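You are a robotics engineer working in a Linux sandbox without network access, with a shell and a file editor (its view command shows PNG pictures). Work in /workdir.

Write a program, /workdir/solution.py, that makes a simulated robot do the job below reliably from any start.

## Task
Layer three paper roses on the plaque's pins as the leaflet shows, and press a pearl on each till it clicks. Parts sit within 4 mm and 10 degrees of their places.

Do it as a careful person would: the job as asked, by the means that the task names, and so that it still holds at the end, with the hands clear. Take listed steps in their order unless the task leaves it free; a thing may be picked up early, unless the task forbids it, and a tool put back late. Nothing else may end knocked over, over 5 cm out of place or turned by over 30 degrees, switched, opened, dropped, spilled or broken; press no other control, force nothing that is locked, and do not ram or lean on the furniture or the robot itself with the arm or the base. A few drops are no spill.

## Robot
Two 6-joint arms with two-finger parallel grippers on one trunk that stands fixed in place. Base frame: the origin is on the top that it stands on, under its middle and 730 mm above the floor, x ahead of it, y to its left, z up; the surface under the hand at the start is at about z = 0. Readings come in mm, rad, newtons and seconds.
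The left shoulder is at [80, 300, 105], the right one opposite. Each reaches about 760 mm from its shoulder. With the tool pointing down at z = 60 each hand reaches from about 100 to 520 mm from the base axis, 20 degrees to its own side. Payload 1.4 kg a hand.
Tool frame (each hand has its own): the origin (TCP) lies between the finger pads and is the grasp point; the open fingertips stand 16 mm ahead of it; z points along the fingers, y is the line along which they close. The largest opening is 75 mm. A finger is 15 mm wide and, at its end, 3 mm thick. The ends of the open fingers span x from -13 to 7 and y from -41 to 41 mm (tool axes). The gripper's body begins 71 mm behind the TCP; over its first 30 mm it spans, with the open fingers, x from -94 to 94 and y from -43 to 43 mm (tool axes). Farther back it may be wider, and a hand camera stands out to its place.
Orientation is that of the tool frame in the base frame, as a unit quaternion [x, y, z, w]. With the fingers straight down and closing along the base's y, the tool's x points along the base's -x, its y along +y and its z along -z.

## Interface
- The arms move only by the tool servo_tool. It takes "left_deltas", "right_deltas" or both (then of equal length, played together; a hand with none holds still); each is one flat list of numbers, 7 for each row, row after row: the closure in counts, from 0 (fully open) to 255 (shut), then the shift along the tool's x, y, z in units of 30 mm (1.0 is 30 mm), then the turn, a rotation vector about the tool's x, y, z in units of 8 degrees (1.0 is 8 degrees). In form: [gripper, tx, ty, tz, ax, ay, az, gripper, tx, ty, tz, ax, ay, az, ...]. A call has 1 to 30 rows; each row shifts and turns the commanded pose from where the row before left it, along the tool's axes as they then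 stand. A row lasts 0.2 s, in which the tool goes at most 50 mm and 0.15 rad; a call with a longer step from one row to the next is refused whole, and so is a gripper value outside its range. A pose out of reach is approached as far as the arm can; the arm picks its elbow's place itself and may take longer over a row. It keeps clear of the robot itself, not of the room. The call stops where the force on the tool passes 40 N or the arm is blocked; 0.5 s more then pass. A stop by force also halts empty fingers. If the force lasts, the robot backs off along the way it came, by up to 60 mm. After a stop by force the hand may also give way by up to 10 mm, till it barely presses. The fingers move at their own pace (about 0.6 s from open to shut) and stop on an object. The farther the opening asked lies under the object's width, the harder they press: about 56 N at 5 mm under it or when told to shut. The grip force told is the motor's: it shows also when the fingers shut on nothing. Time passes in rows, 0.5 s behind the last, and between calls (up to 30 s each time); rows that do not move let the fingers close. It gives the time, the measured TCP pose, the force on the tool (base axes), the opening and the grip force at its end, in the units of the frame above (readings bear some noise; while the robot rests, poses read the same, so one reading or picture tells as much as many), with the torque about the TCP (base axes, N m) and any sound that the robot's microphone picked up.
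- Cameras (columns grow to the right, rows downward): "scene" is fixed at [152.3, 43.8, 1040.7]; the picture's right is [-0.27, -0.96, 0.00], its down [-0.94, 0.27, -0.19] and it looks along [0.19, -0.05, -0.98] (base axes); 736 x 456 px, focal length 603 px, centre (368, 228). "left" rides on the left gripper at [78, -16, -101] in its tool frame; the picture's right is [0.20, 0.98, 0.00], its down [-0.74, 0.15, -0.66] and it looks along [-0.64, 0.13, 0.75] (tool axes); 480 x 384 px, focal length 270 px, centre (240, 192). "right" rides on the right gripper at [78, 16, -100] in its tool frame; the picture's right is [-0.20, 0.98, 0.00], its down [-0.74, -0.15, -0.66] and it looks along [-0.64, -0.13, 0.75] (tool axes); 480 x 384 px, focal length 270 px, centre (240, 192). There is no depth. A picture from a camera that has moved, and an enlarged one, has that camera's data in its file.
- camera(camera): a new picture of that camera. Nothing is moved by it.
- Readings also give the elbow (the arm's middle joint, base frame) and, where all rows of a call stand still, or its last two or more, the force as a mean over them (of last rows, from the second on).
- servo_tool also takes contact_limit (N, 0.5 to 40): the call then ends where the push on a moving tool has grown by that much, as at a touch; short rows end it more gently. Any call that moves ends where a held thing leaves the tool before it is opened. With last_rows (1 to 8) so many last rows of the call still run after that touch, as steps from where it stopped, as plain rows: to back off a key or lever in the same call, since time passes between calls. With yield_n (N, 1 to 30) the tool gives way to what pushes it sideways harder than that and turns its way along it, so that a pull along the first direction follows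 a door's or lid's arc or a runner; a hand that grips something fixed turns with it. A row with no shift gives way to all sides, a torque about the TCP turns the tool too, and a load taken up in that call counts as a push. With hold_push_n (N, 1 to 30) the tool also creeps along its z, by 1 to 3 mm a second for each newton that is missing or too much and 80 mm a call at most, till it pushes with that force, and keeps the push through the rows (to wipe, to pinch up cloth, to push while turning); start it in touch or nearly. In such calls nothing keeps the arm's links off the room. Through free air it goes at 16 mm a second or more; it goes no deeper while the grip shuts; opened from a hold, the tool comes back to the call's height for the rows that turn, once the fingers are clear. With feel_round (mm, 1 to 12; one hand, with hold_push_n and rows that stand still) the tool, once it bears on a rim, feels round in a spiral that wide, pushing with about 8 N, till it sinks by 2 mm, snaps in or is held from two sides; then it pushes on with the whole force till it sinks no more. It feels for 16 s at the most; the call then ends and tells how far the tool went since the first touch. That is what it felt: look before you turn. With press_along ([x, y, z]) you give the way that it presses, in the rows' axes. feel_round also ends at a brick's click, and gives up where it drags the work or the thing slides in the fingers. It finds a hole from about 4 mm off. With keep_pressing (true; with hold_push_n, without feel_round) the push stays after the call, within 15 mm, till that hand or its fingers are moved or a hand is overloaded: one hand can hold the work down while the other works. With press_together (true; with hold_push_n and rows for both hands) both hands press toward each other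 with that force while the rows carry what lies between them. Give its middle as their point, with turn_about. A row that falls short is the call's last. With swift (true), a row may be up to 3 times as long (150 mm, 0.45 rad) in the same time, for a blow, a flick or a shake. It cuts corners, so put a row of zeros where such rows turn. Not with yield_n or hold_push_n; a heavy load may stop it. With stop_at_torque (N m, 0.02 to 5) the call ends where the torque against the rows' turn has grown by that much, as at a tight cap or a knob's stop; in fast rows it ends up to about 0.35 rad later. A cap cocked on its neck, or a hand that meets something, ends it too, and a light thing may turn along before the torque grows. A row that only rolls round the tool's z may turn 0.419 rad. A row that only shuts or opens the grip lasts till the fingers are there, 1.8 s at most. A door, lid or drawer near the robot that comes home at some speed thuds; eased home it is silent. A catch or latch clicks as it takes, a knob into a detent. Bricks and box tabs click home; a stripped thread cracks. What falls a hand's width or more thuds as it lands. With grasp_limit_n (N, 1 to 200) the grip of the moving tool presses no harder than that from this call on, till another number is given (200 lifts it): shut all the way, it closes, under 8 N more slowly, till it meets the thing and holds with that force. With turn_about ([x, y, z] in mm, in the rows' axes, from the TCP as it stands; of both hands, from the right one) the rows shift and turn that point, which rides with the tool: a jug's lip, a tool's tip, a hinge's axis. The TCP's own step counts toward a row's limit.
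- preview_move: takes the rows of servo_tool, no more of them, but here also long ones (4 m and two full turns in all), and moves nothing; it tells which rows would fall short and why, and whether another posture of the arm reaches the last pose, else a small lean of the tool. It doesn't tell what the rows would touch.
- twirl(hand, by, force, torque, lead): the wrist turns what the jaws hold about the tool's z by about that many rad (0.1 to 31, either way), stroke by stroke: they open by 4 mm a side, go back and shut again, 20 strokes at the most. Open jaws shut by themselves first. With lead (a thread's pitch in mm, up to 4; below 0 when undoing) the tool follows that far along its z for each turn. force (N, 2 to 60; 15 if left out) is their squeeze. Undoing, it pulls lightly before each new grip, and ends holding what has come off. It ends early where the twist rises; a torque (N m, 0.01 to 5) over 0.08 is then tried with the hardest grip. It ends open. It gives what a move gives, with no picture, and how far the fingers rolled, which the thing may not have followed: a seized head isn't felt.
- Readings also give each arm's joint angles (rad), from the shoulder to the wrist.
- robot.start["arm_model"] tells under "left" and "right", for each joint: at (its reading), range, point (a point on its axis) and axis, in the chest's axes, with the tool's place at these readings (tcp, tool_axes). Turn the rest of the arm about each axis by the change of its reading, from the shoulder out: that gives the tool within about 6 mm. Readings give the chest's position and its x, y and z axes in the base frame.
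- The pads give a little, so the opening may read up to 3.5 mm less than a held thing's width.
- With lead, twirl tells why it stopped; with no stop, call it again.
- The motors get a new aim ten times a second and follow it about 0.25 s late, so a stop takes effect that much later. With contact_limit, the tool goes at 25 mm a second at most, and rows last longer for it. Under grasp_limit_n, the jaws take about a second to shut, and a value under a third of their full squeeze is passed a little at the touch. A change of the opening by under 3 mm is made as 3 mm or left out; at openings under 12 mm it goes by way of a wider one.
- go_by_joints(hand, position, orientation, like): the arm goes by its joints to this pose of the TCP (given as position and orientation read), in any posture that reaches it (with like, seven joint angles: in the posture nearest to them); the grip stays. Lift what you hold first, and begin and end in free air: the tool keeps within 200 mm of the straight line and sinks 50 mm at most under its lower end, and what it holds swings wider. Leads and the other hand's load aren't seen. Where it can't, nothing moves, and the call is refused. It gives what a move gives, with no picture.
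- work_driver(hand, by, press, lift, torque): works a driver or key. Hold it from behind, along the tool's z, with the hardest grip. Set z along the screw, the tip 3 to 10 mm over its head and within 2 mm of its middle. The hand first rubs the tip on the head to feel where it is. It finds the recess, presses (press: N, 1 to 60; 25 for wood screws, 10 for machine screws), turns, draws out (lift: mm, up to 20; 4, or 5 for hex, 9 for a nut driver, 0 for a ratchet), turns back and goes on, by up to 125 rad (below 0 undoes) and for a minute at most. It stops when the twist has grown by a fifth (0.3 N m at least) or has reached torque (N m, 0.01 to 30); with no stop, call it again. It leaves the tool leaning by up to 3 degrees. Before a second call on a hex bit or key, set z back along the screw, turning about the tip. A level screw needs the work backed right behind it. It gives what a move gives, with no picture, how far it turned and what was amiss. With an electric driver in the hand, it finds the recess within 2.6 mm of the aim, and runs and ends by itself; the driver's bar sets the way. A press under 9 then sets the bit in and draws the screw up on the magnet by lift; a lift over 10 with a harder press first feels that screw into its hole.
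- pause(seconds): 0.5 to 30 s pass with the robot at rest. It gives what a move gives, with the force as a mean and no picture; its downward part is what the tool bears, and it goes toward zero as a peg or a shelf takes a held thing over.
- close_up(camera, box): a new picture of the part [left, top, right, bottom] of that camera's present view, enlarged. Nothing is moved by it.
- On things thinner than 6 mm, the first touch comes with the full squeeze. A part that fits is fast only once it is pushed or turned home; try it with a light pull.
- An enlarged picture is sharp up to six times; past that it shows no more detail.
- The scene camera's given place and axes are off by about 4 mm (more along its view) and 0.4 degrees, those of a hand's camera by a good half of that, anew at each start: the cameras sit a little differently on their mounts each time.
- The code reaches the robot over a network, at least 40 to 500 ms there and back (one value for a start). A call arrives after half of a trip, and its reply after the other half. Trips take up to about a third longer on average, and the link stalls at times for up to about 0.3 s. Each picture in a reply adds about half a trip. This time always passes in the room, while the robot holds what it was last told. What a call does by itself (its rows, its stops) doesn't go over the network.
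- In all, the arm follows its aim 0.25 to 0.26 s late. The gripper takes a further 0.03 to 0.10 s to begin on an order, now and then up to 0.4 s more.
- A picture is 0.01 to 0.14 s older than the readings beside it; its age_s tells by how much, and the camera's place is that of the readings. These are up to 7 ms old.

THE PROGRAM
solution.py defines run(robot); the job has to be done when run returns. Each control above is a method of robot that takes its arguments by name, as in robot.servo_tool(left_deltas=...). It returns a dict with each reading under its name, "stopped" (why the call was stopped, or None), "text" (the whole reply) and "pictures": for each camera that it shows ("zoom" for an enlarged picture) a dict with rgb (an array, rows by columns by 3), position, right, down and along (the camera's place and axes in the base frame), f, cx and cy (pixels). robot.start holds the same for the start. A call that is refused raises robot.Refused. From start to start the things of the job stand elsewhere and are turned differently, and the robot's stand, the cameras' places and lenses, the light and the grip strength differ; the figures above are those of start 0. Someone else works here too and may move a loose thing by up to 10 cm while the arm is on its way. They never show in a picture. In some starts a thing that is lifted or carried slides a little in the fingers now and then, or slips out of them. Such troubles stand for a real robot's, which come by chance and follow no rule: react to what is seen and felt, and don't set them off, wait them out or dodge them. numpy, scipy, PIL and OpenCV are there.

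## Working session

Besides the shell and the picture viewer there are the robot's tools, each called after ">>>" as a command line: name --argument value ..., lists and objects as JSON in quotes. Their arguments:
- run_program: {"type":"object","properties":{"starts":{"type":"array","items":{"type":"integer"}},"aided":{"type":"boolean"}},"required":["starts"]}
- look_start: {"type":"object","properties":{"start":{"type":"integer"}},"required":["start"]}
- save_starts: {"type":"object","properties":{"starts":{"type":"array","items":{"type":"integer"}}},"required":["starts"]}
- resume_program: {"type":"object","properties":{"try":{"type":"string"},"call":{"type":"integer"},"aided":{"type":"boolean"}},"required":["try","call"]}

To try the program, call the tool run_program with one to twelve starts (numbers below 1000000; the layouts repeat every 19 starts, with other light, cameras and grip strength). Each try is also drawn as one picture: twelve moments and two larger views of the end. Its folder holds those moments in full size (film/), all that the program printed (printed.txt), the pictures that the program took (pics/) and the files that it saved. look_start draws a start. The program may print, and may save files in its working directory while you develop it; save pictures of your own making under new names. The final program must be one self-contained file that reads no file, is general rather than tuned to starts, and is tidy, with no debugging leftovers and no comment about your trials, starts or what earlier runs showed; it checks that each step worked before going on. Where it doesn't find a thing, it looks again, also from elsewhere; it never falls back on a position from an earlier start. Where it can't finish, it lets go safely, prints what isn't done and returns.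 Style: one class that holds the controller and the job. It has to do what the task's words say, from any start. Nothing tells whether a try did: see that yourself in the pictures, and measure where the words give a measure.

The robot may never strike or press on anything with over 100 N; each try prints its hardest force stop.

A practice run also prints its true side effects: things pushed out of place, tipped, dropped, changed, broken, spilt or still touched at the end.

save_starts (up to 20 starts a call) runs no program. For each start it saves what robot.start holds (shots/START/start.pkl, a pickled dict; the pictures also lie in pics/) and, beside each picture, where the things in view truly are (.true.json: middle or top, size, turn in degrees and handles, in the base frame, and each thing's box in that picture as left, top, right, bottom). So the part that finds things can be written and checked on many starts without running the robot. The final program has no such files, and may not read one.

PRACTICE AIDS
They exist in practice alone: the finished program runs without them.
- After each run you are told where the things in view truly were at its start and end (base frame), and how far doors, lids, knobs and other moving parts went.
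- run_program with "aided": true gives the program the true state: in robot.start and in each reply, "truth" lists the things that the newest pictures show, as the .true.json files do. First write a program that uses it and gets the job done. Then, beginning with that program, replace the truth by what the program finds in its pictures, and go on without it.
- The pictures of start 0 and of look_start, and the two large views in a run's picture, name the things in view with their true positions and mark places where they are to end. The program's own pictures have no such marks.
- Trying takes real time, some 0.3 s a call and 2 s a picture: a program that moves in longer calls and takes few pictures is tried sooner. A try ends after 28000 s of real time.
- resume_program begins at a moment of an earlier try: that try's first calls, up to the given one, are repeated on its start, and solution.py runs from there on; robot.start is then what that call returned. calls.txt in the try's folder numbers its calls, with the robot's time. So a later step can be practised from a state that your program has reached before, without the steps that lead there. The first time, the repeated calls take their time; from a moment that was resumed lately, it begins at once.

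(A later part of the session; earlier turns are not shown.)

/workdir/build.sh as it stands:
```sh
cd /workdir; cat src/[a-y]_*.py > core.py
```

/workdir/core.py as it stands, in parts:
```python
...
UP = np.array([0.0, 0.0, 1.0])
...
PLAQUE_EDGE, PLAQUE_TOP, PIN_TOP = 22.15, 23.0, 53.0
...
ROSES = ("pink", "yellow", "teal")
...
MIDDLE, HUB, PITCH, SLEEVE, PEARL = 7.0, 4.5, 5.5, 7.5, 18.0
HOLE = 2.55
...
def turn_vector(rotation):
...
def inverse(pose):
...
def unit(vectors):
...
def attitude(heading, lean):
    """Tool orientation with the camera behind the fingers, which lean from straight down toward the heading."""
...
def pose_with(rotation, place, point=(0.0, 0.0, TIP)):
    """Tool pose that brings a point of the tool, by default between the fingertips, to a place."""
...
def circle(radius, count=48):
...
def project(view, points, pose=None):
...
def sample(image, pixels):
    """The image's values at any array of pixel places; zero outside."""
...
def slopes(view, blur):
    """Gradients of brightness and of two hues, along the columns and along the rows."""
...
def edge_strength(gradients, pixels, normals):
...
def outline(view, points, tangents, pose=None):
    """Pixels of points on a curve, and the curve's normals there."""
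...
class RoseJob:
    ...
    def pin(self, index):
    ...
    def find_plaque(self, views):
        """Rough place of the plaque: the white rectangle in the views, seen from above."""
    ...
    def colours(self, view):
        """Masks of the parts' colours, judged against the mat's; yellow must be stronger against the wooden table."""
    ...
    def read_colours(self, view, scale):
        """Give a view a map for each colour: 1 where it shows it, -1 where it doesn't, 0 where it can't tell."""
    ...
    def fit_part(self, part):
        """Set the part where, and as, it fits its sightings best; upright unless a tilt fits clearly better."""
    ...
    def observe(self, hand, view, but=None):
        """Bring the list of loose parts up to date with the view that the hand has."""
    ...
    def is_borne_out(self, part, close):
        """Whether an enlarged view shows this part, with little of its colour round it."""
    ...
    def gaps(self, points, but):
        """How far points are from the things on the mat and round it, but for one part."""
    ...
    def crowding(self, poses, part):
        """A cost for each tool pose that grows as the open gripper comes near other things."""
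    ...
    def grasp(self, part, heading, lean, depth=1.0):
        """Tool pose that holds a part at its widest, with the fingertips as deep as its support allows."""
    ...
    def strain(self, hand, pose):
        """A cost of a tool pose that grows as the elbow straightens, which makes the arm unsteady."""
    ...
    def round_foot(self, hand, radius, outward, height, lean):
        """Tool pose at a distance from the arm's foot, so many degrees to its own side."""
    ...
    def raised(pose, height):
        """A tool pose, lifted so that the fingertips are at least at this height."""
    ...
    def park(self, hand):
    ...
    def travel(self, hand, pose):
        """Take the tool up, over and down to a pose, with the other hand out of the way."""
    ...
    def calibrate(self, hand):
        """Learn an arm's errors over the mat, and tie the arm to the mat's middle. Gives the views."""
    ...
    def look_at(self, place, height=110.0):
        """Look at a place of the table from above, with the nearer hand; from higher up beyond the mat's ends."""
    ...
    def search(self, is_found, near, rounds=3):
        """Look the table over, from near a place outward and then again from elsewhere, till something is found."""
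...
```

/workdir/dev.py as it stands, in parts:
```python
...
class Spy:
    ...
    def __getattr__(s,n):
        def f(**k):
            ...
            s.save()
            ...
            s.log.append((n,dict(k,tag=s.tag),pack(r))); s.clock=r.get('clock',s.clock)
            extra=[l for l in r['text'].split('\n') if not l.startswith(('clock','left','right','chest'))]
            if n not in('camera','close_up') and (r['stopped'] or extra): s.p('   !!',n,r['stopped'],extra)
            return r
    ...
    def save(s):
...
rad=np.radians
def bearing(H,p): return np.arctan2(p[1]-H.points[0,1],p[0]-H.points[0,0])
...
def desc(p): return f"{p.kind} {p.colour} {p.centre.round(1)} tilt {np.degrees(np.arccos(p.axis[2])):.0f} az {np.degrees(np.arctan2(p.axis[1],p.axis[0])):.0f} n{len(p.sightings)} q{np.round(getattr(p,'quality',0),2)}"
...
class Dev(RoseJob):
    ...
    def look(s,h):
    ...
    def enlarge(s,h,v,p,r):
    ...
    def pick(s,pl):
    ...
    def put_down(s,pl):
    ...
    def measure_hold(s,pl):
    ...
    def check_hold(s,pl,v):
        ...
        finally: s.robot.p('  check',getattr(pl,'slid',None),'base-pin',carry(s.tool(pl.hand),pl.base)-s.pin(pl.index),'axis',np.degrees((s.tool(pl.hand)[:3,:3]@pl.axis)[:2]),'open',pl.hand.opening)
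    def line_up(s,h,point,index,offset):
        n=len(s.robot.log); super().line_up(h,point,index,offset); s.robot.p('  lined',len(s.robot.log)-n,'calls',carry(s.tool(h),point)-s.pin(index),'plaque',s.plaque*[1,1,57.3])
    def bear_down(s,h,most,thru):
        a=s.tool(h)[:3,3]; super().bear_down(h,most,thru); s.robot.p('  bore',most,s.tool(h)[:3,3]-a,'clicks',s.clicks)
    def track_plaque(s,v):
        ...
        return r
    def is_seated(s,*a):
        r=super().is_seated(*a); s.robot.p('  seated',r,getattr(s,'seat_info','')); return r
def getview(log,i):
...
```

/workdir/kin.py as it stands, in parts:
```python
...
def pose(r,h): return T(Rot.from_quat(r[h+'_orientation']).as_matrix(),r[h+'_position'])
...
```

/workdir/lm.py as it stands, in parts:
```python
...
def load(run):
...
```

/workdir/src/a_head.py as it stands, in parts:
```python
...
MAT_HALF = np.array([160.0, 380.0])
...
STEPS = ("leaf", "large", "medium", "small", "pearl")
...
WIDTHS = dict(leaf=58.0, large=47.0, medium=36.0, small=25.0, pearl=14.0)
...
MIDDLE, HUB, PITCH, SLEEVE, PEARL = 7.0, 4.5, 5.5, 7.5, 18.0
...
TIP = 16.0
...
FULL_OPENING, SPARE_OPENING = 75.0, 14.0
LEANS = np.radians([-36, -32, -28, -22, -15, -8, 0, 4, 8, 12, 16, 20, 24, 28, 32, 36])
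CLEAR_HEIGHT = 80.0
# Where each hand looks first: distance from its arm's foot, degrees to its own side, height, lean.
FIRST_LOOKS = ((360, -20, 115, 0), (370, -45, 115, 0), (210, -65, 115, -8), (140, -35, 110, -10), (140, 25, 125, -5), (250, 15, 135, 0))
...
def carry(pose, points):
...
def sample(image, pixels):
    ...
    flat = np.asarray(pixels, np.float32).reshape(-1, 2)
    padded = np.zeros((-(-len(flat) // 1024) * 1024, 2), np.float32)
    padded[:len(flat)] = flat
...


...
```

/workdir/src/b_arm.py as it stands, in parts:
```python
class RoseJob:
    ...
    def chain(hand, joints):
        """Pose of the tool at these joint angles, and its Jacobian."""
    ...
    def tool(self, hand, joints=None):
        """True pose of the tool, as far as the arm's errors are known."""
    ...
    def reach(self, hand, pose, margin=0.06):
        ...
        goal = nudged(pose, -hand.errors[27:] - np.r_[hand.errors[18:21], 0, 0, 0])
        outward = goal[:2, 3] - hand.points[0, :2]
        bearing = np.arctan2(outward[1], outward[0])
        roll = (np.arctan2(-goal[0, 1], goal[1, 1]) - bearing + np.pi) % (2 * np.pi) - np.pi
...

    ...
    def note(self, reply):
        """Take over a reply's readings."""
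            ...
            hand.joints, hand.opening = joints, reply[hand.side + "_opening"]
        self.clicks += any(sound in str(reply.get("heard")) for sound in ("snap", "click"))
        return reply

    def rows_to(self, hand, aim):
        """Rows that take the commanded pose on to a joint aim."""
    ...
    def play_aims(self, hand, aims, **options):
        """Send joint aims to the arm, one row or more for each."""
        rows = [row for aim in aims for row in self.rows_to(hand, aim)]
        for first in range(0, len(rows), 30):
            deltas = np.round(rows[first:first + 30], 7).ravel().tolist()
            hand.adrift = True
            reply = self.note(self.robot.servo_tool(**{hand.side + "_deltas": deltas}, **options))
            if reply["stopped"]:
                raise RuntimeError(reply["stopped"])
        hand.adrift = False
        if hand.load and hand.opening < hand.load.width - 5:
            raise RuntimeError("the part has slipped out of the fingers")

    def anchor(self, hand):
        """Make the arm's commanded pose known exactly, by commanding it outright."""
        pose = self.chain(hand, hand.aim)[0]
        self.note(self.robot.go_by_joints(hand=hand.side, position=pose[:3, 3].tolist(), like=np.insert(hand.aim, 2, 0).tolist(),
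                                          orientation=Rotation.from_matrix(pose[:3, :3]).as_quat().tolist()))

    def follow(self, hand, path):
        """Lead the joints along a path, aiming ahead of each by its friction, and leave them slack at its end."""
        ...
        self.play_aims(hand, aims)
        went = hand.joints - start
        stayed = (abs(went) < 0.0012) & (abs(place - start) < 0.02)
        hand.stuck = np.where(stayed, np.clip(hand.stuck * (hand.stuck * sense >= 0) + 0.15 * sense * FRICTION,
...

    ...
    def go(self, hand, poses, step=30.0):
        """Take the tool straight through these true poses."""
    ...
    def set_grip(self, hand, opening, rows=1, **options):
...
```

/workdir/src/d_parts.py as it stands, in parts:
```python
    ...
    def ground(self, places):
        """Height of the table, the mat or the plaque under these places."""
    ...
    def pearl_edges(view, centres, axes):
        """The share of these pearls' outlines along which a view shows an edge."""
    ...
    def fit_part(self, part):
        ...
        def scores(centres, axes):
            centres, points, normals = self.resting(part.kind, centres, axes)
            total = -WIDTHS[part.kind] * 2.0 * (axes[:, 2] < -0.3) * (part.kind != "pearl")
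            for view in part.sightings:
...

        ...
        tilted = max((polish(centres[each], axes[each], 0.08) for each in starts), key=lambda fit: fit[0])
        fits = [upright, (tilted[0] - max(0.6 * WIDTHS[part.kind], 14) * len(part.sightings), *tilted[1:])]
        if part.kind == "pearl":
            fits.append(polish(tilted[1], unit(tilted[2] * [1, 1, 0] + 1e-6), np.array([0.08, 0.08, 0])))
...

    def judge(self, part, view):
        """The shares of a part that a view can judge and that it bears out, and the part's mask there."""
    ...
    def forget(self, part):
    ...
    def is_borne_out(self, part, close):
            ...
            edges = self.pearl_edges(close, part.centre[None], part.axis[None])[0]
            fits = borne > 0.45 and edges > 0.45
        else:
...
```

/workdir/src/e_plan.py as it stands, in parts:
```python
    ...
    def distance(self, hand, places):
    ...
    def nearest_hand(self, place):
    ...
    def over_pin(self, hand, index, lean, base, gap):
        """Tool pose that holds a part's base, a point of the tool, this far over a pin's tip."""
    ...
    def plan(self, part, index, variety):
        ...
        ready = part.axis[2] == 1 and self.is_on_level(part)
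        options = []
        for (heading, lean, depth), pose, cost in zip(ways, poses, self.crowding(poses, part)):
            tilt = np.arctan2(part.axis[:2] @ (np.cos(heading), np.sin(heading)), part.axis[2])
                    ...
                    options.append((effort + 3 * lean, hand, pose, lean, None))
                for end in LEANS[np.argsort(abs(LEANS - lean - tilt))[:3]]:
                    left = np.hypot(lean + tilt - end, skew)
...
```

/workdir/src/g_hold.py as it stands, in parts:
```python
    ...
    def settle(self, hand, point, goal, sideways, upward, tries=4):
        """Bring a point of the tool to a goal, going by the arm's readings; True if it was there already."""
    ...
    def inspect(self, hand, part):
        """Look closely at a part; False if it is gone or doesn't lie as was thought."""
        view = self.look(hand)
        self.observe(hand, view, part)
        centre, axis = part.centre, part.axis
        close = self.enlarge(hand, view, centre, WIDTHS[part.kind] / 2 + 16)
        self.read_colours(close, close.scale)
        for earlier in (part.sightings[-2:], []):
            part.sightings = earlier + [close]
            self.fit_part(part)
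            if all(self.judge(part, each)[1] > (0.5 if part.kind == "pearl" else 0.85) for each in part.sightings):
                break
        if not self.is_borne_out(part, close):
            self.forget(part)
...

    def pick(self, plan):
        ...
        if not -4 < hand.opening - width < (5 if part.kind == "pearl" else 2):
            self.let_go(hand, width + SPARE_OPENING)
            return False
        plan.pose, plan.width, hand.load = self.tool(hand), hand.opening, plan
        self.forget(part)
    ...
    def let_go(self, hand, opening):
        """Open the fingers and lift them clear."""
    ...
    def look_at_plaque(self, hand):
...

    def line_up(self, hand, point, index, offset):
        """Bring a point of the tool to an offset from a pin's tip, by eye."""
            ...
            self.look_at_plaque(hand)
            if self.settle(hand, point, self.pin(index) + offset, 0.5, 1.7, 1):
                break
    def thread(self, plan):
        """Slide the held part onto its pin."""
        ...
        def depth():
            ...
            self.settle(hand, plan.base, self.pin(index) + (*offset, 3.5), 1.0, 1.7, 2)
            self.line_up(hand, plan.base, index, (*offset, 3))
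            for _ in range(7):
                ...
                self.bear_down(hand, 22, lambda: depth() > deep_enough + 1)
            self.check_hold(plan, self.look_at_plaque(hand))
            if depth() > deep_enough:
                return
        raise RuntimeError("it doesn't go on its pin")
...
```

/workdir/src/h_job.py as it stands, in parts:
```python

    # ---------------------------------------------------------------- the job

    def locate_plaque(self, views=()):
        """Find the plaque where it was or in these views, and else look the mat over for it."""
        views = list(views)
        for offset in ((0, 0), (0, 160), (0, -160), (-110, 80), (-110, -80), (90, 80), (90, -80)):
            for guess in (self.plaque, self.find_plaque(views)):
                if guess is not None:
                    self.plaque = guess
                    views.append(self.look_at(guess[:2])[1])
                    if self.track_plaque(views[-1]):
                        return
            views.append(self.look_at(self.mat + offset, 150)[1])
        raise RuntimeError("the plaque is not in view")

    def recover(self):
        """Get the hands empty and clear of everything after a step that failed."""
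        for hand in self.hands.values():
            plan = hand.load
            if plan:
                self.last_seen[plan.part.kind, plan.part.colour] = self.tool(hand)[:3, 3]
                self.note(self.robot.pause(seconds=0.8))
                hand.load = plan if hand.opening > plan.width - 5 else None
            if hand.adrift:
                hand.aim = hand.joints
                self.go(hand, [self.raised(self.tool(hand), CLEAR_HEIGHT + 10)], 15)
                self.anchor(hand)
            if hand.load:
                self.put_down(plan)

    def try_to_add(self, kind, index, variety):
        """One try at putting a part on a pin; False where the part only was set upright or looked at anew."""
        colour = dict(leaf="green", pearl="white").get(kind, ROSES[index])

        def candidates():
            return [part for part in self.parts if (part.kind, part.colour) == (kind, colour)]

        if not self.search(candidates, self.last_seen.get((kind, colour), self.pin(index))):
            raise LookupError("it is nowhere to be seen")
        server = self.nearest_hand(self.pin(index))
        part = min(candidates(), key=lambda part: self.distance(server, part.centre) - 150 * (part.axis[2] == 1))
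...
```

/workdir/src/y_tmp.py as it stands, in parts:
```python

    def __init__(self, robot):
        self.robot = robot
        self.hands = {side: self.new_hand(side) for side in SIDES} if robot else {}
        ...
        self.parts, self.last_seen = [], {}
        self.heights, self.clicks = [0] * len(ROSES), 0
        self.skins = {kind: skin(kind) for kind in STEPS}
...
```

View /workdir/tmp/a.png

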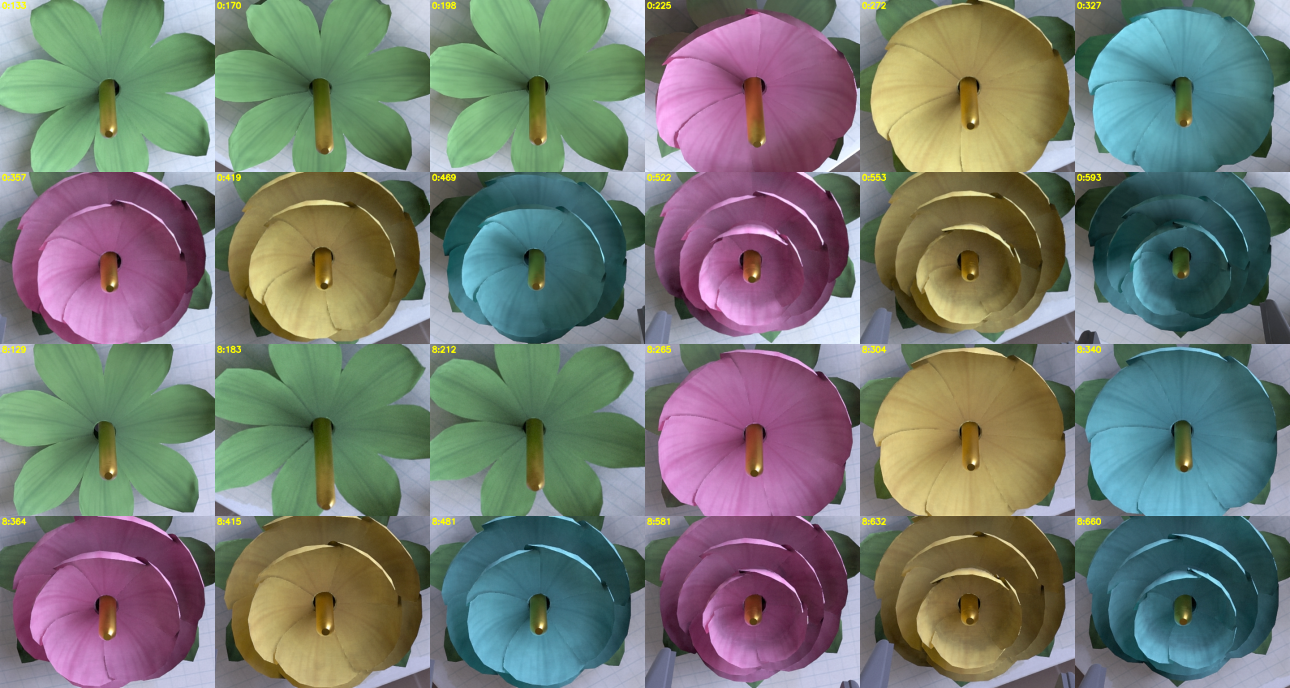

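```bash
cd /workdir && cat > t40.py <<'EOF'
from dev import *
from lm import *
def hub_height(J,close,index):
    foot=J.pin(index)*(1,1,0)
    toward=unit((close.pose[:3,3]-foot)*(1,1,0)); across=np.cross(UP,toward)
    spokes=circle(1); spokes=spokes[spokes@toward>0.2]
    heights=np.arange(PLAQUE_TOP,PIN_TOP,0.25)
    centres=foot+heights[:,None,None,None]*UP+np.arange(-0.9,0.91,0.15)[:,None,None]*across
    pixels,normals=outline(close,centres+HOLE*spokes,np.cross(UP,spokes))
    score=np.sqrt(edge_strength(slopes(close,1.3),pixels,normals)).mean(-1).max(1)
    return heights,score
for run in ('017_start0','017_start3','017_start5','017_start8'):
    L=load(run)
    for i in range(len(L)):
        if L[i][0]=='close_up' and L[i][1]['view']['why']=='is_seated':
            J,v=getview(L,i); kind,index=L[i][1]['tag']
            h,s=hub_height(J,v,index); e=PLAQUE_TOP+J.heights[index]*PITCH+HUB
            other=s[abs(h-h[s.argmax()])>2.7].max()
            colour=dict(leaf='green').get(kind,ROSES[index])
            share=sample(J.colours(v)[colour].astype('f4'),project(v,J.pin(index)*(1,1,0)+(e+1)*UP+circle(6))).mean()
            print(run[-1],i,kind,index,'dh %.2f'%(h[s.argmax()]-e),'score %.2f other %.2f med %.2f'%(s.max(),other,np.median(s)),'colour %.2f'%share,'view %.0f'%np.degrees(np.arccos(unit(v.pose[:3,3]-v.point)[2])))
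EOF
python t40.py
```

```text
0 133 leaf 0 dh 0.50 score 0.58 other 0.28 med 0.21 colour 0.88 view 23
0 170 leaf 1 dh -0.25 score 0.57 other 0.26 med 0.21 colour 0.90 view 33
0 198 leaf 2 dh -1.25 score 0.60 other 0.29 med 0.22 colour 0.90 view 28
0 225 large 0 dh 0.00 score 0.57 other 0.24 med 0.18 colour 0.00 view 38
0 272 large 1 dh -0.25 score 0.65 other 0.37 med 0.21 colour 1.00 view 25
0 327 large 2 dh 0.25 score 0.57 other 0.27 med 0.21 colour 0.89 view 25
0 357 medium 0 dh 0.75 score 0.60 other 0.30 med 0.18 colour 0.00 view 25
0 419 medium 1 dh -0.75 score 0.66 other 0.37 med 0.20 colour 0.98 view 26
0 469 medium 2 dh -0.75 score 0.47 other 0.27 med 0.21 colour 0.88 view 27
0 522 small 0 dh 0.00 score 0.59 other 0.29 med 0.21 colour 0.00 view 29
0 553 small 1 dh 0.25 score 0.59 other 0.38 med 0.24 colour 1.00 view 26
0 593 small 2 dh -1.25 score 0.59 other 0.32 med 0.22 colour 1.00 view 28
3 118 leaf 0 dh -0.75 score 0.56 other 0.29 med 0.20 colour 0.90 view 23
3 177 leaf 1 dh -0.25 score 0.54 other 0.23 med 0.20 colour 0.90 view 33
3 237 leaf 2 dh -0.50 score 0.53 other 0.27 med 0.21 colour 0.90 view 25
3 277 large 0 dh 0.75 score 0.50 other 0.21 med 0.17 colour 0.00 view 41
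3 303 large 1 dh -0.25 score 0.68 other 0.36 med 0.20 colour 1.00 view 24
3 334 large 2 dh 0.00 score 0.60 other 0.28 med 0.22 colour 0.88 view 27
3 359 medium 0 dh 1.00 score 0.57 other 0.27 med 0.18 colour 0.00 view 34
3 384 medium 1 dh 0.50 score 0.69 other 0.37 med 0.19 colour 0.99 view 25
3 445 medium 2 dh 1.25 score 0.51 other 0.26 med 0.18 colour 0.88 view 27
3 472 small 0 dh -0.25 score 0.60 other 0.32 med 0.23 colour 0.00 view 26
3 509 small 1 dh -0.50 score 0.62 other 0.36 med 0.25 colour 1.00 view 25
3 539 small 2 dh -0.25 score 0.53 other 0.30 med 0.21 colour 1.00 view 28
5 110 leaf 0 dh 0.25 score 0.61 other 0.33 med 0.20 colour 0.90 view 24
5 142 leaf 1 dh 0.00 score 0.59 other 0.28 med 0.21 colour 0.88 view 28
5 175 leaf 2 dh -0.25 score 0.57 other 0.27 med 0.22 colour 0.90 view 24
5 211 large 0 dh -0.50 score 0.61 other 0.27 med 0.18 colour 0.00 view 36
5 238 large 1 dh -0.50 score 0.66 other 0.31 med 0.21 colour 1.00 view 27
5 269 large 2 dh 0.50 score 0.59 other 0.26 med 0.21 colour 0.90 view 33
5 302 medium 0 dh 0.25 score 0.68 other 0.35 med 0.19 colour 0.00 view 24
5 343 medium 1 dh -0.50 score 0.67 other 0.36 med 0.20 colour 1.00 view 31
8 129 leaf 0 dh 0.50 score 0.54 other 0.29 med 0.21 colour 0.88 view 23
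8 183 leaf 1 dh -1.00 score 0.56 other 0.25 med 0.22 colour 0.90 view 38
8 212 leaf 2 dh -1.25 score 0.51 other 0.30 med 0.22 colour 0.89 view 30
8 265 large 0 dh 0.75 score 0.58 other 0.32 med 0.18 colour 0.00 view 26
8 304 large 1 dh 0.75 score 0.65 other 0.35 med 0.19 colour 1.00 view 24
8 340 large 2 dh -0.25 score 0.60 other 0.33 med 0.22 colour 0.90 view 25
8 364 medium 0 dh 0.75 score 0.58 other 0.28 med 0.17 colour 0.00 view 31
8 415 medium 1 dh -0.25 score 0.64 other 0.36 med 0.18 colour 0.98 view 27
8 481 medium 2 dh 0.25 score 0.57 other 0.29 med 0.23 colour 0.89 view 26
8 581 small 0 dh 0.50 score 0.54 other 0.37 med 0.20 colour 0.00 view 27
8 632 small 1 dh 0.00 score 0.60 other 0.36 med 0.22 colour 1.00 view 27
8 660 small 2 dh 1.00 score 0.57 other 0.34 med 0.25 colour 1.00 view 29
```

```bash
cd /workdir && cat > t41.py <<'EOF'
from dev import *
from lm import *
for run in ('017_start0','017_start3','017_start5','017_start8'):
    L=load(run)
    for i in range(len(L)):
        if L[i][0]=='close_up':
            V=L[i][1]['view']
            if (V['why']=='inspect' and L[i][1]['tag'][0]=='pearl') or (V['why']=='observe' and V['scale']>5.5):
                J,v=getview(L,i); J.read_colours(v,v.scale)
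                if (v.maps['white']>0).mean()<0.002 and V['why']=='observe': continue
                p=Record(kind='pearl',colour='white',centre=v.point,axis=UP,sightings=[v]); J.fit_part(p); ok=J.is_borne_out(p,v)
                print(run[-1],i,V['why'],ok,desc(p))
EOF
python t41.py
```

```text
0 66 observe True pearl white [ 355.7 -121.1   15.9] tilt 90 az -57 n1 q[0.99 0.88 0.   0.9 ]
0 488 observe False pearl white [ 263.3 -108.2   18.3] tilt 39 az -148 n1 q[1.   0.   0.   0.72]
0 598 inspect True pearl white [433.7 107.4  15.9] tilt 90 az -162 n1 q[0.98 0.96 0.   0.9 ]
0 602 inspect True pearl white [433.7 107.4  15.9] tilt 90 az -163 n1 q[0.93 0.98 0.   0.9 ]
0 616 observe True pearl white [337.9 233.8  16. ] tilt 90 az -142 n1 q[0.99 0.85 0.   0.9 ]
0 620 inspect True pearl white [337.7 233.3  15.9] tilt 90 az -141 n1 q[0.99 0.51 0.   0.88]
0 631 observe True pearl white [290.6 236.7  16. ] tilt 0 az 0 n1 q[0.99 0.72 0.   0.88]
0 635 inspect True pearl white [290.6 236.9  16. ] tilt 0 az 0 n1 q[0.98 0.88 0.   0.86]
0 696 inspect True pearl white [460.3 155.4  16. ] tilt 90 az 164 n1 q[0.99 0.92 0.   0.88]
0 710 observe True pearl white [292.8 236.5  16. ] tilt 0 az 0 n1 q[0.98 0.78 0.   0.83]
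0 714 inspect True pearl white [292.9 236.3  16. ] tilt 0 az 0 n1 q[0.99 0.87 0.   0.86]
0 766 inspect True pearl white [ 353.  -122.2   16. ] tilt 90 az -58 n1 q[0.99 0.87 0.   0.88]
0 780 observe True pearl white [ 313.9 -115.1   16. ] tilt 0 az 0 n1 q[1.   0.68 0.   0.87]
0 784 inspect True pearl white [ 313.8 -115.    16. ] tilt 0 az 0 n1 q[0.99 0.75 0.   0.88]
3 37 observe False pearl white [410.8 155.9  18. ] tilt 31 az 140 n1 q[1.   0.   0.   0.74]
3 39 observe True pearl white [339.7 265.9  16. ] tilt 90 az 67 n1 q[0.99 0.97 0.   0.9 ]
3 77 observe False pearl white [ 553.8 -140.9    9.3] tilt 45 az -159 n1 q[0.34 0.44 0.   0.52]
3 544 inspect True pearl white [341.7 264.4  16. ] tilt 90 az 67 n1 q[0.99 0.86 0.   0.86]
3 545 observe True pearl white [341.6 264.6  16. ] tilt 90 az 69 n1 q[0.99 0.88 0.   0.86]
3 549 inspect True pearl white [341.8 264.3  16. ] tilt 90 az 65 n1 q[1.   0.86 0.   0.87]
3 560 observe True pearl white [340.8 234.7  16.3] tilt 3 az -3 n1 q[0.99 0.9  0.   0.83]
3 564 inspect True pearl white [341.5 234.8  16. ] tilt 0 az 0 n1 q[0.99 0.9  0.   0.87]
3 612 inspect True pearl white [419.5 107.3  15.9] tilt 90 az -29 n1 q[0.99 0.93 0.   0.91]
3 613 observe True pearl white [419.3 107.3  15.9] tilt 90 az -27 n1 q[0.99 0.91 0.   0.91]
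3 617 inspect True pearl white [419.5 107.4  15.9] tilt 90 az -29 n1 q[0.99 0.92 0.   0.9 ]
3 629 observe True pearl white [345.4 236.8  16. ] tilt 90 az 68 n1 q[0.98 0.89 0.   0.87]
3 633 inspect True pearl white [345.3 236.8  16. ] tilt 90 az 66 n1 q[1.   0.86 0.   0.88]
3 645 observe True pearl white [343.2 236.1  16. ] tilt 0 az 0 n1 q[0.98 0.89 0.   0.85]
3 649 inspect True pearl white [343.2 236.2  16. ] tilt 0 az 0 n1 q[0.98 0.88 0.   0.86]
3 700 inspect True pearl white [520.1  39.2  16. ] tilt 90 az 71 n1 q[0.99 0.98 0.   0.9 ]
3 714 observe True pearl white [ 295.  -111.2   15.9] tilt 90 az 105 n1 q[0.98 0.86 0.   0.91]
3 718 observe False pearl white [259.1 -46.   30. ] tilt 0 az 0 n1 q[0.62 0.47 0.   0.3 ]
3 719 inspect True pearl white [ 295.2 -110.8   16. ] tilt 90 az 109 n1 q[0.98 0.94 0.   0.9 ]
3 731 observe True pearl white [246.1 211.8  16. ] tilt 0 az 0 n1 q[1.   0.78 0.   0.88]
3 735 inspect True pearl white [246.  211.9  16. ] tilt 0 az 0 n1 q[0.99 0.89 0.   0.88]
5 37 observe True pearl white [356.6 198.6  15.9] tilt 90 az 48 n1 q[0.89 0.95 0.   0.9 ]
5 66 observe True pearl white [ 380.7 -169.6   15.9] tilt 90 az -164 n1 q[1.   0.91 0.   0.9 ]
8 41 observe True pearl white [538.3 255.7  15.9] tilt 90 az 149 n1 q[0.99 0.95 0.   0.89]
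8 55 observe False pearl white [430.7 180.6  19.5] tilt 138 az -53 n1 q[1.   0.75 0.64 0.75]
8 61 observe True pearl white [440.7  37.   15.9] tilt 90 az -87 n1 q[0.99 0.96 0.   0.91]
8 232 observe True pearl white [280.3   0.8  29.4] tilt 90 az 162 n1 q[1.   0.55 0.   0.57]
8 506 observe False pearl white [269.3 -57.7  19.3] tilt 131 az 36 n1 q[1.   0.   0.   0.74]
8 664 inspect True pearl white [270.2   5.1  26.4] tilt 90 az 164 n1 q[0.99 0.7  0.   0.53]
8 668 inspect True pearl white [269.8   3.7  23.9] tilt 52 az 180 n1 q[1.   0.92 0.   0.55]
8 679 inspect True pearl white [269.7   4.1  24.4] tilt 47 az 177 n1 q[0.99 0.91 0.   0.55]
8 687 inspect True pearl white [269.3   5.5  23. ] tilt 59 az 167 n1 q[1.   0.94 0.   0.54]
8 695 inspect True pearl white [269.1   6.5  23.3] tilt 50 az -177 n1 q[0.99 0.84 0.   0.57]
8 704 inspect True pearl white [270.    5.   26.3] tilt 90 az 160 n1 q[1.   0.68 0.   0.57]
8 714 inspect True pearl white [268.6   7.5  22.7] tilt 52 az -170 n1 q[0.99 0.79 0.   0.57]
8 718 inspect True pearl white [269.9   5.3  26. ] tilt 90 az 164 n1 q[0.99 0.71 0.   0.56]
8 722 inspect True pearl white [269.3   7.7  23.7] tilt 68 az -124 n1 q[1.   0.67 0.   0.59]
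8 732 inspect True pearl white [270.    6.5  25.5] tilt 47 az 159 n1 q[0.99 0.9  0.   0.53]
8 736 inspect True pearl white [472.9 235.9  15.9] tilt 90 az 139 n1 q[0.99 0.96 0.   0.9 ]
8 748 observe True pearl white [316.5 293.6  16. ] tilt 0 az 0 n1 q[0.99 0.73 0.   0.88]
8 752 observe False pearl white [377.9 193.8  30. ] tilt 0 az 0 n1 q[0.27 0.98 0.   0.41]
8 753 inspect True pearl white [316.3 293.5  16. ] tilt 0 az 0 n1 q[1.   0.77 0.   0.86]
8 792 inspect False pearl white [443.7  37.2  15.9] tilt 90 az -87 n1 q[0.91 0.34 0.   0.82]
8 798 inspect True pearl white [536.9 253.1  15.9] tilt 90 az 151 n1 q[0.99 0.86 0.   0.89]
8 802 observe True pearl white [536.8 252.9  15.9] tilt 90 az 151 n1 q[0.98 0.9  0.   0.91]
8 806 inspect True pearl white [536.9 253.1  15.9] tilt 90 az 151 n1 q[0.98 0.86 0.   0.89]
8 820 observe True pearl white [313.6 294.1  16. ] tilt 0 az 0 n1 q[0.99 0.74 0.   0.88]
8 824 inspect True pearl white [313.5 294.2  16. ] tilt 0 az 0 n1 q[0.99 0.84 0.   0.87]
8 897 observe True pearl white [443.6  37.4  15.9] tilt 90 az -86 n1 q[0.99 0.91 0.   0.91]
8 903 inspect False pearl white [443.7  37.3  15.9] tilt 90 az -86 n1 q[0.91 0.32 0.   0.83]
8 908 observe True pearl white [443.7  37.2  15.9] tilt 90 az -87 n1 q[0.99 0.94 0.   0.9 ]
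8 913 inspect False pearl white [443.9  37.3  15.9] tilt 90 az -87 n1 q[0.91 0.34 0.   0.83]
8 918 observe True pearl white [443.7  37.4  15.9] tilt 90 az -86 n1 q[0.98 0.94 0.   0.91]
8 924 inspect False pearl white [443.9  37.3  15.9] tilt 90 az -87 n1 q[0.97 0.3  0.   0.83]
8 929 observe True pearl white [443.7  37.3  15.9] tilt 90 az -87 n1 q[0.99 0.94 0.   0.91]
8 935 inspect False pearl white [443.9  37.2  15.9] tilt 90 az -87 n1 q[0.97 0.27 0.   0.82]
8 940 observe True pearl white [443.9  37.3  15.9] tilt 90 az -88 n1 q[0.99 0.94 0.   0.9 ]
8 945 inspect False pearl white [443.7  37.1  15.9] tilt 90 az -87 n1 q[0.92 0.39 0.   0.83]
8 946 observe False pearl white [443.6  37.   15.9] tilt 90 az -87 n1 q[0.91 0.39 0.   0.85]
8 951 observe True pearl white [443.7  37.3  15.9] tilt 90 az -86 n1 q[0.99 0.95 0.   0.9 ]
8 956 inspect False pearl white [444.   37.5  15.9] tilt 90 az -87 n1 q[0.98 0.3  0.   0.8 ]
8 961 observe True pearl white [443.7  37.4  15.9] tilt 90 az -87 n1 q[0.99 0.93 0.   0.9 ]
8 966 inspect False pearl white [443.8  37.2  15.9] tilt 90 az -87 n1 q[0.92 0.4  0.   0.83]
8 970 observe True pearl white [443.7  37.3  15.9] tilt 90 az -86 n1 q[0.98 0.94 0.   0.91]
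8 975 inspect False pearl white [443.8  37.2  15.9] tilt 90 az -87 n1 q[0.92 0.38 0.   0.83]
8 976 observe False pearl white [443.7  37.1  15.9] tilt 90 az -86 n1 q[0.91 0.38 0.   0.84]
8 981 observe True pearl white [443.7  37.3  15.9] tilt 90 az -87 n1 q[0.99 0.94 0.   0.9 ]
8 986 inspect True pearl white [443.8  37.3  15.9] tilt 90 az -86 n1 q[0.92 0.46 0.   0.85]
8 1000 observe True pearl white [268.3 -57.3  16. ] tilt 0 az 0 n1 q[0.99 0.86 0.   0.89]
```

```bash
cd /workdir && python - <<'EOF'
import re
def sub(f,a,b,n=1):
    s=open('src/'+f).read(); assert s.count(a)>=1,(f,a); assert n!=1 or s.count(a)==1,(f,a,s.count(a)); open('src/'+f,'w').write(s.replace(a,b))
sub('a_head.py','padded = np.zeros((-(-len(flat) // 1024) * 1024, 2), np.float32)','padded = np.zeros(((len(flat) // 1024 + 1) * 1024, 2), np.float32)')
sub('a_head.py','CLEAR_HEIGHT = 80.0\n','FLIP_LEANS = np.radians([-60, -52, -44, 44, 52, 60])\nCLEAR_HEIGHT = 80.0\n# The hand\'s camera, in the tool frame, must keep this far from its own arm\'s foot and shoulder.\nCAMERA, CAMERA_ROOM, SHOULDER_HEIGHT = (78.0, 0.0, -101.0), 90.0, 105.0\n')
sub('b_arm.py','''        outward = goal[:2, 3] - hand.points[0, :2]
''','''        camera = carry(goal, CAMERA) - np.r_[hand.points[0, :2], SHOULDER_HEIGHT]
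        if np.linalg.norm(np.maximum(camera, (-np.inf, -np.inf, 0))) < CAMERA_ROOM:
            return None
        outward = goal[:2, 3] - hand.points[0, :2]
''')
sub('b_arm.py','''            if reply["stopped"]:
                raise RuntimeError(reply["stopped"])
''','''            if reply["stopped"] or "out of reach" in reply["text"]:
                raise RuntimeError(reply["stopped"] or "the arm can't get there")
''')
sub('b_arm.py','''        went = hand.joints - start
''','''        if abs(hand.joints - place).max() > 0.15:
            hand.adrift = True
            raise RuntimeError("the arm hasn't followed")
        went = hand.joints - start
''')
sub('d_parts.py','''        fits = [upright, (tilted[0] - max(0.6 * WIDTHS[part.kind], 14) * len(part.sightings), *tilted[1:])]
''','''        fits = [upright]
        if tilted[2][2] < 0.97 or np.ptp(self.ground(tilted[1] + circle(WIDTHS[part.kind] / 4, 8))):
            fits.append((tilted[0] - max(0.6 * WIDTHS[part.kind], 14) * len(part.sightings), *tilted[1:]))
''')
sub('d_parts.py','''total = -WIDTHS[part.kind] * 2.0 * (axes[:, 2] < -0.3) * (part.kind != "pearl")''','''total = -0.2 * WIDTHS[part.kind] ** 2 * len(part.sightings) * (axes[:, 2] < -0.3) * (part.kind != "pearl")''')
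sub('d_parts.py','fits = borne > 0.45 and edges > 0.45','fits = borne > 0.15 and edges > 0.7')
sub('e_plan.py','''        options = []
''','''        ends = FLIP_LEANS if part.axis[2] < -0.3 and part.kind != "pearl" else LEANS
        options = []
''')
sub('e_plan.py','for end in LEANS[np.argsort(abs(LEANS - lean - tilt))[:3]]:','for end in ends[np.argsort(abs(ends - lean - tilt))[:3]]:')
sub('g_hold.py','''        for earlier in (part.sightings[-2:], []):
            part.sightings = earlier + [close]
            self.fit_part(part)
            if all(self.judge(part, each)[1] > (0.5 if part.kind == "pearl" else 0.85) for each in part.sightings):
                break
''','''        part.sightings = [close] if part.kind == "pearl" else part.sightings[-2:] + [close]
        self.fit_part(part)
        if len(part.sightings) > 1 and min(self.judge(part, each)[1] for each in part.sightings) < 0.85:
            part.sightings = [close]
            self.fit_part(part)
''')
sub('g_hold.py','''            self.let_go(hand, width + SPARE_OPENING)
            return False
''','''            self.misses.append(part.centre)
            self.forget(part)
            self.let_go(hand, width + SPARE_OPENING)
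            return False
''')
sub('g_hold.py','''        view = self.look(hand)
        if not self.track_plaque(view):
            raise''','''        view = self.look(hand)
        self.sees_plaque = self.track_plaque(view)
        if not self.sees_plaque:
            raise''')
sub('g_hold.py','''            self.check_hold(plan, self.look_at_plaque(hand))
            if depth() > deep_enough:
''','''            if self.has_clicked:
                return
            self.check_hold(plan, self.look_at_plaque(hand))
            if depth() > deep_enough:
''')
s=open('src/g_hold.py').read(); i=s.index('    def is_seated'); 
s=s[:i]+'''    def is_on_pin(self, kind, index):
        """Whether a look at a pin shows a pearl on it, or its topmost hub as high as the next layer's should be."""
        pin = self.pin(index)
        hand = min(self.hands.values(), key=lambda hand: np.linalg.norm(self.tool(hand)[:3, 3] - pin))
        self.travel(hand, self.over_pin(hand, index, 0, (0, 0, TIP), 36))
        view = self.look_at_plaque(hand)
        pin, hub = self.pin(index), PLAQUE_TOP + self.heights[index] * PITCH + HUB
        close = self.enlarge(hand, view, np.r_[pin[:2], hub], 22)
        close.slopes = slopes(close, 1.3)
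        if kind == "pearl":
            centres = pin + np.mgrid[-1:1.1:0.25, -1:1.1:0.25, -2:4.1:0.5].reshape(3, -1).T
            self.seat_info = self.pearl_edges(close, centres, UP + 0 * centres).max()
            return self.pearl_edges(close, centres, UP + 0 * centres).max() > 0.7
        toward = unit((close.pose[:3, 3] - pin) * (1, 1, 0))
        spokes = circle(1)[circle(1) @ toward > 0.2]
        rises, plays = np.mgrid[PLAQUE_TOP - PIN_TOP:0:0.25, -0.9:0.91:0.15].reshape(2, -1, 1, 1)
        arcs = pin + rises * UP + plays * np.cross(UP, toward) + HOLE * spokes
        score = np.sqrt(edge_strength(close.slopes, *outline(close, arcs, np.cross(UP, spokes)))).mean(1)
        self.seat_info = PIN_TOP + rises[score.argmax()].item() - hub, score.max() / np.median(score)
        return abs(PIN_TOP + rises[score.argmax()].item() - hub) < 0.45 * PITCH and score.max() > 1.8 * np.median(score)

    def press(self, index):
        """Press the pearl on a pin with the shut fingertips till it clicks."""
        hand, tips, top = self.nearest_hand(self.pin(index)), np.array([1.5, 0, TIP]), PEARL - 6.5

        def is_through():
            miss = carry(self.tool(hand), tips) - self.pin(index)
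            return self.has_clicked or miss[2] < top - 6.5 or np.hypot(*miss[:2]) > 4.5

        self.set_grip(hand, 0, 4)
        for most in (38, 46, 54):
            self.travel(hand, self.over_pin(hand, index, 0, tips, top + 7))
            self.line_up(hand, tips, index, (0, 0, top + 3), 0.9)
            self.settle(hand, tips, self.pin(index) + (top - 0.5) * UP, 1.5, 1.0, 2)
            self.bear_down(hand, most, is_through)
            if self.has_clicked:
                return
        raise RuntimeError("the pearl doesn't click")
'''
s=s.replace('def line_up(self, hand, point, index, offset):','def line_up(self, hand, point, index, offset, tolerance):').replace('self.pin(index) + offset, 0.5, 1.7, 1)','self.pin(index) + offset, tolerance, 1.7, 1)').replace('self.line_up(hand, plan.base, index, (*offset, 3))','self.line_up(hand, plan.base, index, (*offset, 3), 0.5)')
open('src/g_hold.py','w').write(s)
sub('b_arm.py','self.clicks += any(','self.has_clicked |= any(')
open('src/h_job.py','w').write('''
    # ---------------------------------------------------------------- the job

    def locate_plaque(self, views=()):
        """Find the plaque in these views, and else look the mat over for it."""
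        views = list(views)
        for offset in ((-50, 0), (-50, 160), (-50, -160), (-130, 80), (-130, -80), (70, 80), (70, -80), (-50, 0)):
            guess = self.find_plaque(views)
            if guess is not None:
                self.plaque = guess
                views.append(self.look_at(guess[:2])[1])
                self.sees_plaque = self.track_plaque(views[-1])
                if self.sees_plaque:
                    return
            views.append(self.look_at(self.mat + offset, 150)[1])
        raise RuntimeError("the plaque is not in view")

    def recover(self):
        """Get the hands empty and under control, and the plaque in view, after a step that failed."""
        for hand in self.hands.values():
            plan = hand.load
            if plan:
                self.last_seen[plan.part.kind, plan.part.colour] = self.tool(hand)[:3, 3]
                self.note(self.robot.pause(seconds=0.8))
                hand.load = plan if hand.opening > plan.width - 5 else None
            if hand.adrift:
                self.regain(hand)
            if hand.load:
                self.put_down(plan)
        if not self.sees_plaque:
            self.locate_plaque()

    def bring(self, kind, index, variety):
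        """One try at leaving a part on a pin; False where the part only was set upright or looked at anew."""
        colour = dict(leaf="green", pearl="white").get(kind, ROSES[index])
        server = self.nearest_hand(self.pin(index))

        def candidates():
            return [part for part in self.parts if (part.kind, part.colour) == (kind, colour)]

        def effort(part):
            misses = sum(np.linalg.norm(part.centre - place) < 15 for place in self.misses)
            return self.distance(server, part.centre) - 150 * (part.axis[2] == 1) + 200 * misses

        if not self.search(candidates, self.last_seen.get((kind, colour), self.pin(index))):
            raise LookupError("it is nowhere to be seen")
        plan = self.plan(min(candidates(), key=effort), index, variety)
        if not self.pick(plan):
            return False
        if plan.end is not None:
            self.put_down(plan)
            return False
        self.measure_hold(plan)
        self.last_seen[kind, colour] = self.pin(index)
        self.thread(plan)
        self.let_go(plan.hand, WIDTHS[kind] + 8)
        return True

    def add(self, kind, index):
        """Put a part on a pin, and press it home if it is a pearl; where a try fails, try in other ways."""
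        trouble, may_be_on, self.has_clicked = "it can't be taken", False, False
        for attempt in range(24):
            try:
                self.recover()
                if may_be_on and self.is_on_pin(kind, index):
                    if kind == "pearl" and not self.has_clicked:
                        self.press(index)
                    self.heights[index] += 1
                    return
                may_be_on = self.bring(kind, index, max(attempt - 3, 0) * 2.0)
            except (RuntimeError, self.robot.Refused) as error:
                trouble, may_be_on = error, True
                self.trouble(error)
        raise LookupError(trouble)

    def build(self):
        self.locate_plaque([view for hand in self.hands.values() for view in self.calibrate(hand)])
        self.search(lambda: len(self.parts) >= len(STEPS) * len(ROSES), self.mat + (0, MAT_HALF[1]), 1)
        for kind in STEPS:
            for index in range(len(ROSES)):
                self.add(kind, index)
        for hand in self.hands.values():
            self.park(hand)
''')
sub('b_arm.py','''    def anchor(self, hand):
        """Make the arm's commanded pose known exactly, by commanding it outright."""
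        pose = self.chain(hand, hand.aim)[0]
''','''    def regain(self, hand):
        """After a move that was cut short, lift the tool, and make its commanded pose known by commanding it outright."""
        hand.aim = hand.joints
        self.go(hand, [self.raised(self.tool(hand), CLEAR_HEIGHT + 10)], 15)
        pose = self.chain(hand, hand.aim)[0]
''')
sub('y_tmp.py','self.heights, self.clicks = [0] * len(ROSES), 0','self.heights, self.misses = [0] * len(ROSES), []\n        self.has_clicked = self.sees_plaque = False')
s=open('dev.py').read()
s=s.replace("'clicks',s.clicks","'clicked',s.has_clicked").replace("def line_up(s,h,point,index,offset):","def line_up(s,h,point,index,offset,tol):").replace("super().line_up(h,point,index,offset)","super().line_up(h,point,index,offset,tol)").replace('is_seated','is_on_pin')
s=s.replace("extra=[l for l in r['text'].split('\\n') if not l.startswith(('clock','left','right','chest'))]","extra=[l for l in r['text'].split('\\n') if not l.startswith(('clock','left_','right_','chest','left joints allow','right joints allow'))]")
open('dev.py','w').write(s)
EOF
sh build.sh; python -c "import dev"; python - <<'EOF'
import sys; sys.path.insert(0,'/workdir')
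from lm import *
L=load('017_start0'); import collections
c=collections.Counter(l.split(':')[0] for e in L for l in e[2].get('text','').split('\n')); print(c)
print(L[0][2]['arm_model']['left']['point'])
EOF
```

```text
Counter({'clock': 513, 'left_position': 513, 'left_orientation': 513, 'left_contact_force': 513, 'left_moment': 513, 'left_opening': 513, 'left_grip_force': 513, 'left_joint angles': 513, 'left_elbow': 513, 'right_position': 513, 'right_orientation': 513, 'right_contact_force': 513, 'right_moment': 513, 'right_opening': 513, 'right_grip_force': 513, 'right_joint angles': 513, 'right_elbow': 513, 'chest position': 513, 'chest axes': 513, "left joints allow a turn about the tool's z of": 323, 'taken': 216, "right joints allow a turn about the tool's z of": 189, 'left_mean force': 118, 'right_mean force': 118, '6.00 times; it has an f, cx and cy of its own': 61, '2.67 times; it has an f, cx and cy of its own': 3, 'heard': 3, '3.72 times; it has an f, cx and cy of its own': 2, '4.62 times; it has an f, cx and cy of its own': 2, '3.10 times; it has an f, cx and cy of its own': 2, '3.59 times; it has an f, cx and cy of its own': 2, '5.12 times; it has an f, cx and cy of its own': 1, '4.32 times; it has an f, cx and cy of its own': 1, '4.00 times; it has an f, cx and cy of its own': 1, '4.85 times; it has an f, cx and cy of its own': 1, '3.84 times; it has an f, cx and cy of its own': 1, '5.58 times; it has an f, cx and cy of its own': 1, '5.57 times; it has an f, cx and cy of its own': 1, '3.31 times; it has an f, cx and cy of its own': 1, '4.47 times; it has an f, cx and cy of its own': 1, '2.55 times; it has an f, cx and cy of its own': 1, '2.27 times; it has an f, cx and cy of its own': 1, '2.80 times; it has an f, cx and cy of its own': 1, '2.68 times; it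 has an f, cx and cy of its own': 1, '2.59 times; it has an f, cx and cy of its own': 1, '3.00 times; it has an f, cx and cy of its own': 1, '3.04 times; it has an f, cx and cy of its own': 1, '2.62 times; it has an f, cx and cy of its own': 1, '3.05 times; it has an f, cx and cy of its own': 1, '3.06 times; it has an f, cx and cy of its own': 1, '2.61 times; it has an f, cx and cy of its own': 1, '3.58 times; it has an f, cx and cy of its own': 1, '3.33 times; it has an f, cx and cy of its own': 1, '3.34 times; it has an f, cx and cy of its own': 1, '3.48 times; it has an f, cx and cy of its own': 1, '3.56 times; it has an f, cx and cy of its own': 1, '3.07 times; it has an f, cx and cy of its own': 1, '4.09 times; it has an f, cx and cy of its own': 1, '4.07 times; it has an f, cx and cy of its own': 1, '4.25 times; it has an f, cx and cy of its own': 1, '4.41 times; it has an f, cx and cy of its own': 1, '5.16 times; it has an f, cx and cy of its own': 1, '5.05 times; it has an f, cx and cy of its own': 1, '5.26 times; it has an f, cx and cy of its own': 1, '4.80 times; it has an f, cx and cy of its own': 1, '4.66 times; it has an f, cx and cy of its own': 1, '5.39 times; it has an f, cx and cy of its own': 1, '4.90 times; it has an f, cx and cy of its own': 1, '5.33 times; it has an f, cx and cy of its own': 1, '5.52 times; it has an f, cx and cy of its own': 1, '4.17 times; it has an f, cx and cy of its own': 1, '5.41 times; it has an f, cx and cy of its own': 1})
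[[60.0, 300.0, -40.9], [80.0, 299.8, 0.0], [80.0, 299.8, 0.0], [192.1, 298.8, 239.0], [444.2, 296.4, 247.8], [482.9, 296.1, 173.4], [443.0, 296.0, 138.5]]
```

```bash
cd /workdir && python - <<'EOF'
def sub(f,a,b,n=1):
    s=open('src/'+f).read(); assert s.count(a)>=1,(f,a); assert n!=1 or s.count(a)==1,(f,a,s.count(a)); open('src/'+f,'w').write(s.replace(a,b))
sub('h_job.py','''                if may_be_on and self.is_on_pin(kind, index):
''','''                if self.has_clicked or (may_be_on and self.is_on_pin(kind, index)):
''')
sub('h_job.py','''                hand.load = plan if hand.opening > plan.width - 5 else None
''','''                if self.has_clicked or hand.opening < plan.width - 5:
                    hand.load = None
                    self.set_grip(hand, plan.width + 8, 4)
''')
sub('b_arm.py','''        rows = [row for aim in aims for row in self.rows_to(hand, aim)]
''','''        rows = [row for aim in aims for row in self.rows_to(hand, aim)]
        was_adrift, hand.adrift = hand.adrift, True
''')
sub('b_arm.py','''            hand.adrift = True
            reply =''','''            reply =''')
sub('b_arm.py','''        hand.adrift = False
        if hand.load''','''        hand.adrift = was_adrift
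        if hand.load''')
sub('b_arm.py','''.as_quat().tolist()))
''','''.as_quat().tolist()))
        hand.adrift = False
''')
EOF
sh build.sh
cat > solution.py <<'EOF'
import sys,os; sys.path.insert(0,'/workdir')
from dev import *
def mapping(S,J):
    import core
    H=J.hands['left']; J.calibrate(H); core.CAMERA_ROOM=0
    J.go(H,[J.round_foot(H,300,0,100,0)])
    for out in (0,-60):
      for z in (14,46,90):
        for tw in (0,45,90,-60):
          for lean in (36,20,0,-20,-36):
            aim=H.aim.copy(); rows=[]; rs=[]; last=J.chain(H,aim)[0]
            for r in range(290,69,-10):
                b=rad(out); P=pose_with(attitude(b+rad(tw),rad(lean)),np.r_[H.points[0,:2]+r*np.array([np.cos(b),np.sin(b)]),z])
                d=inverse(last)@P; last=P; rows+=[H.grip,*(d[:3,3]/30),*(turn_vector(d[:3,:3])/rad(8))]; rs.append(r)
            try: t=S.r.preview_move(left_deltas=[float(x) for x in rows])['text']
            except S.Refused as e: t=str(e)
            S.p('MAP',out,z,tw,lean,t.replace('\n',' | ')[:900])
def flips(S,J):
    J.locate_plaque([view for hand in J.hands.values() for view in J.calibrate(hand)])
    J.search(lambda: len(J.parts)>=15,J.mat+(0,380),1)
    for n,kind in enumerate(('small','medium','large','leaf')*2):
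      try:
        J.recover(); S.tag=('flip',kind)
        c=[p for p in J.parts if p.kind==kind and p.axis[2]==1 and not hasattr(p,'done')]
        p=min(c,key=lambda p:J.distance(J.nearest_hand(p.centre),p.centre)); H=J.nearest_hand(p.centre)
        opts=[(J.crowding(J.grasp(p,h,rad(-36))[None],p)[0]+J.strain(H,J.grasp(p,h,rad(-36))),h) for h in rad(np.arange(0,360,10))]
        pl=Record(part=p,hand=H,pose=J.grasp(p,min(opts)[1],rad(-36)),lean=rad(-36),end=0,index=1)
        if min(opts)[0]>10 or not J.pick(pl): continue
        spots=np.mgrid[-40:81:20,-300:301:20].reshape(2,-1).T+J.mat; spots=spots[(J.distance(H,spots)>340)&(J.distance(H,spots)<440)]
        sp=spots[J.gaps(np.c_[spots,9+0*spots[:,0]],None).argmax()]; b=J.bearing(H,sp)
        J.travel(H,pose_with(attitude(b,0),np.r_[sp,150]))
        path=[H.joints]
        J.go(H,[pose_with(attitude(b,rad(l)),np.r_[sp,z]) for l,z in((45,160),(85,165),(100,165))])
        H.load=None; J.set_grip(H,75,4)
        J.go(H,[pose_with(attitude(b,rad(l)),np.r_[sp,z]) for l,z in((85,170),(45,160),(0,120))])
        n0=set(map(id,J.parts)); J.observe(H,J.look(H)); new=[q for q in J.parts if id(q) not in n0]
        S.p('DROPPED',kind,'at',sp,[desc(q) for q in new])
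        for q in new[:1]:
            q.done=1; b=J.bearing(H,q.centre); S.tag=('dropped',kind)
            for tw,l,z in((0,0,50),(50,20,50),(-50,-20,50),(0,0,110)):
                J.travel(H,pose_with(attitude(b+rad(tw),rad(l)),np.r_[q.centre[:2],z])); v=J.look(H); J.enlarge(H,v,q.centre,WIDTHS[kind]/2+16)
      except (RuntimeError,S.Refused,ValueError) as e: J.trouble(e)
def run(robot):
    S=Spy(robot); S.budget=1100
    J=Dev(S); n=int(os.getcwd().split('start')[-1])
    try: mapping(S,J) if n==900 else flips(S,J) if n in(901,903) else J.build()
    except BaseException as e: S.p('END',traceback.format_exc())
    S.p('done',J.heights,'cpu',time.process_time()); S.save()
EOF
python -c "import solution"
```

```text
(no output)
```

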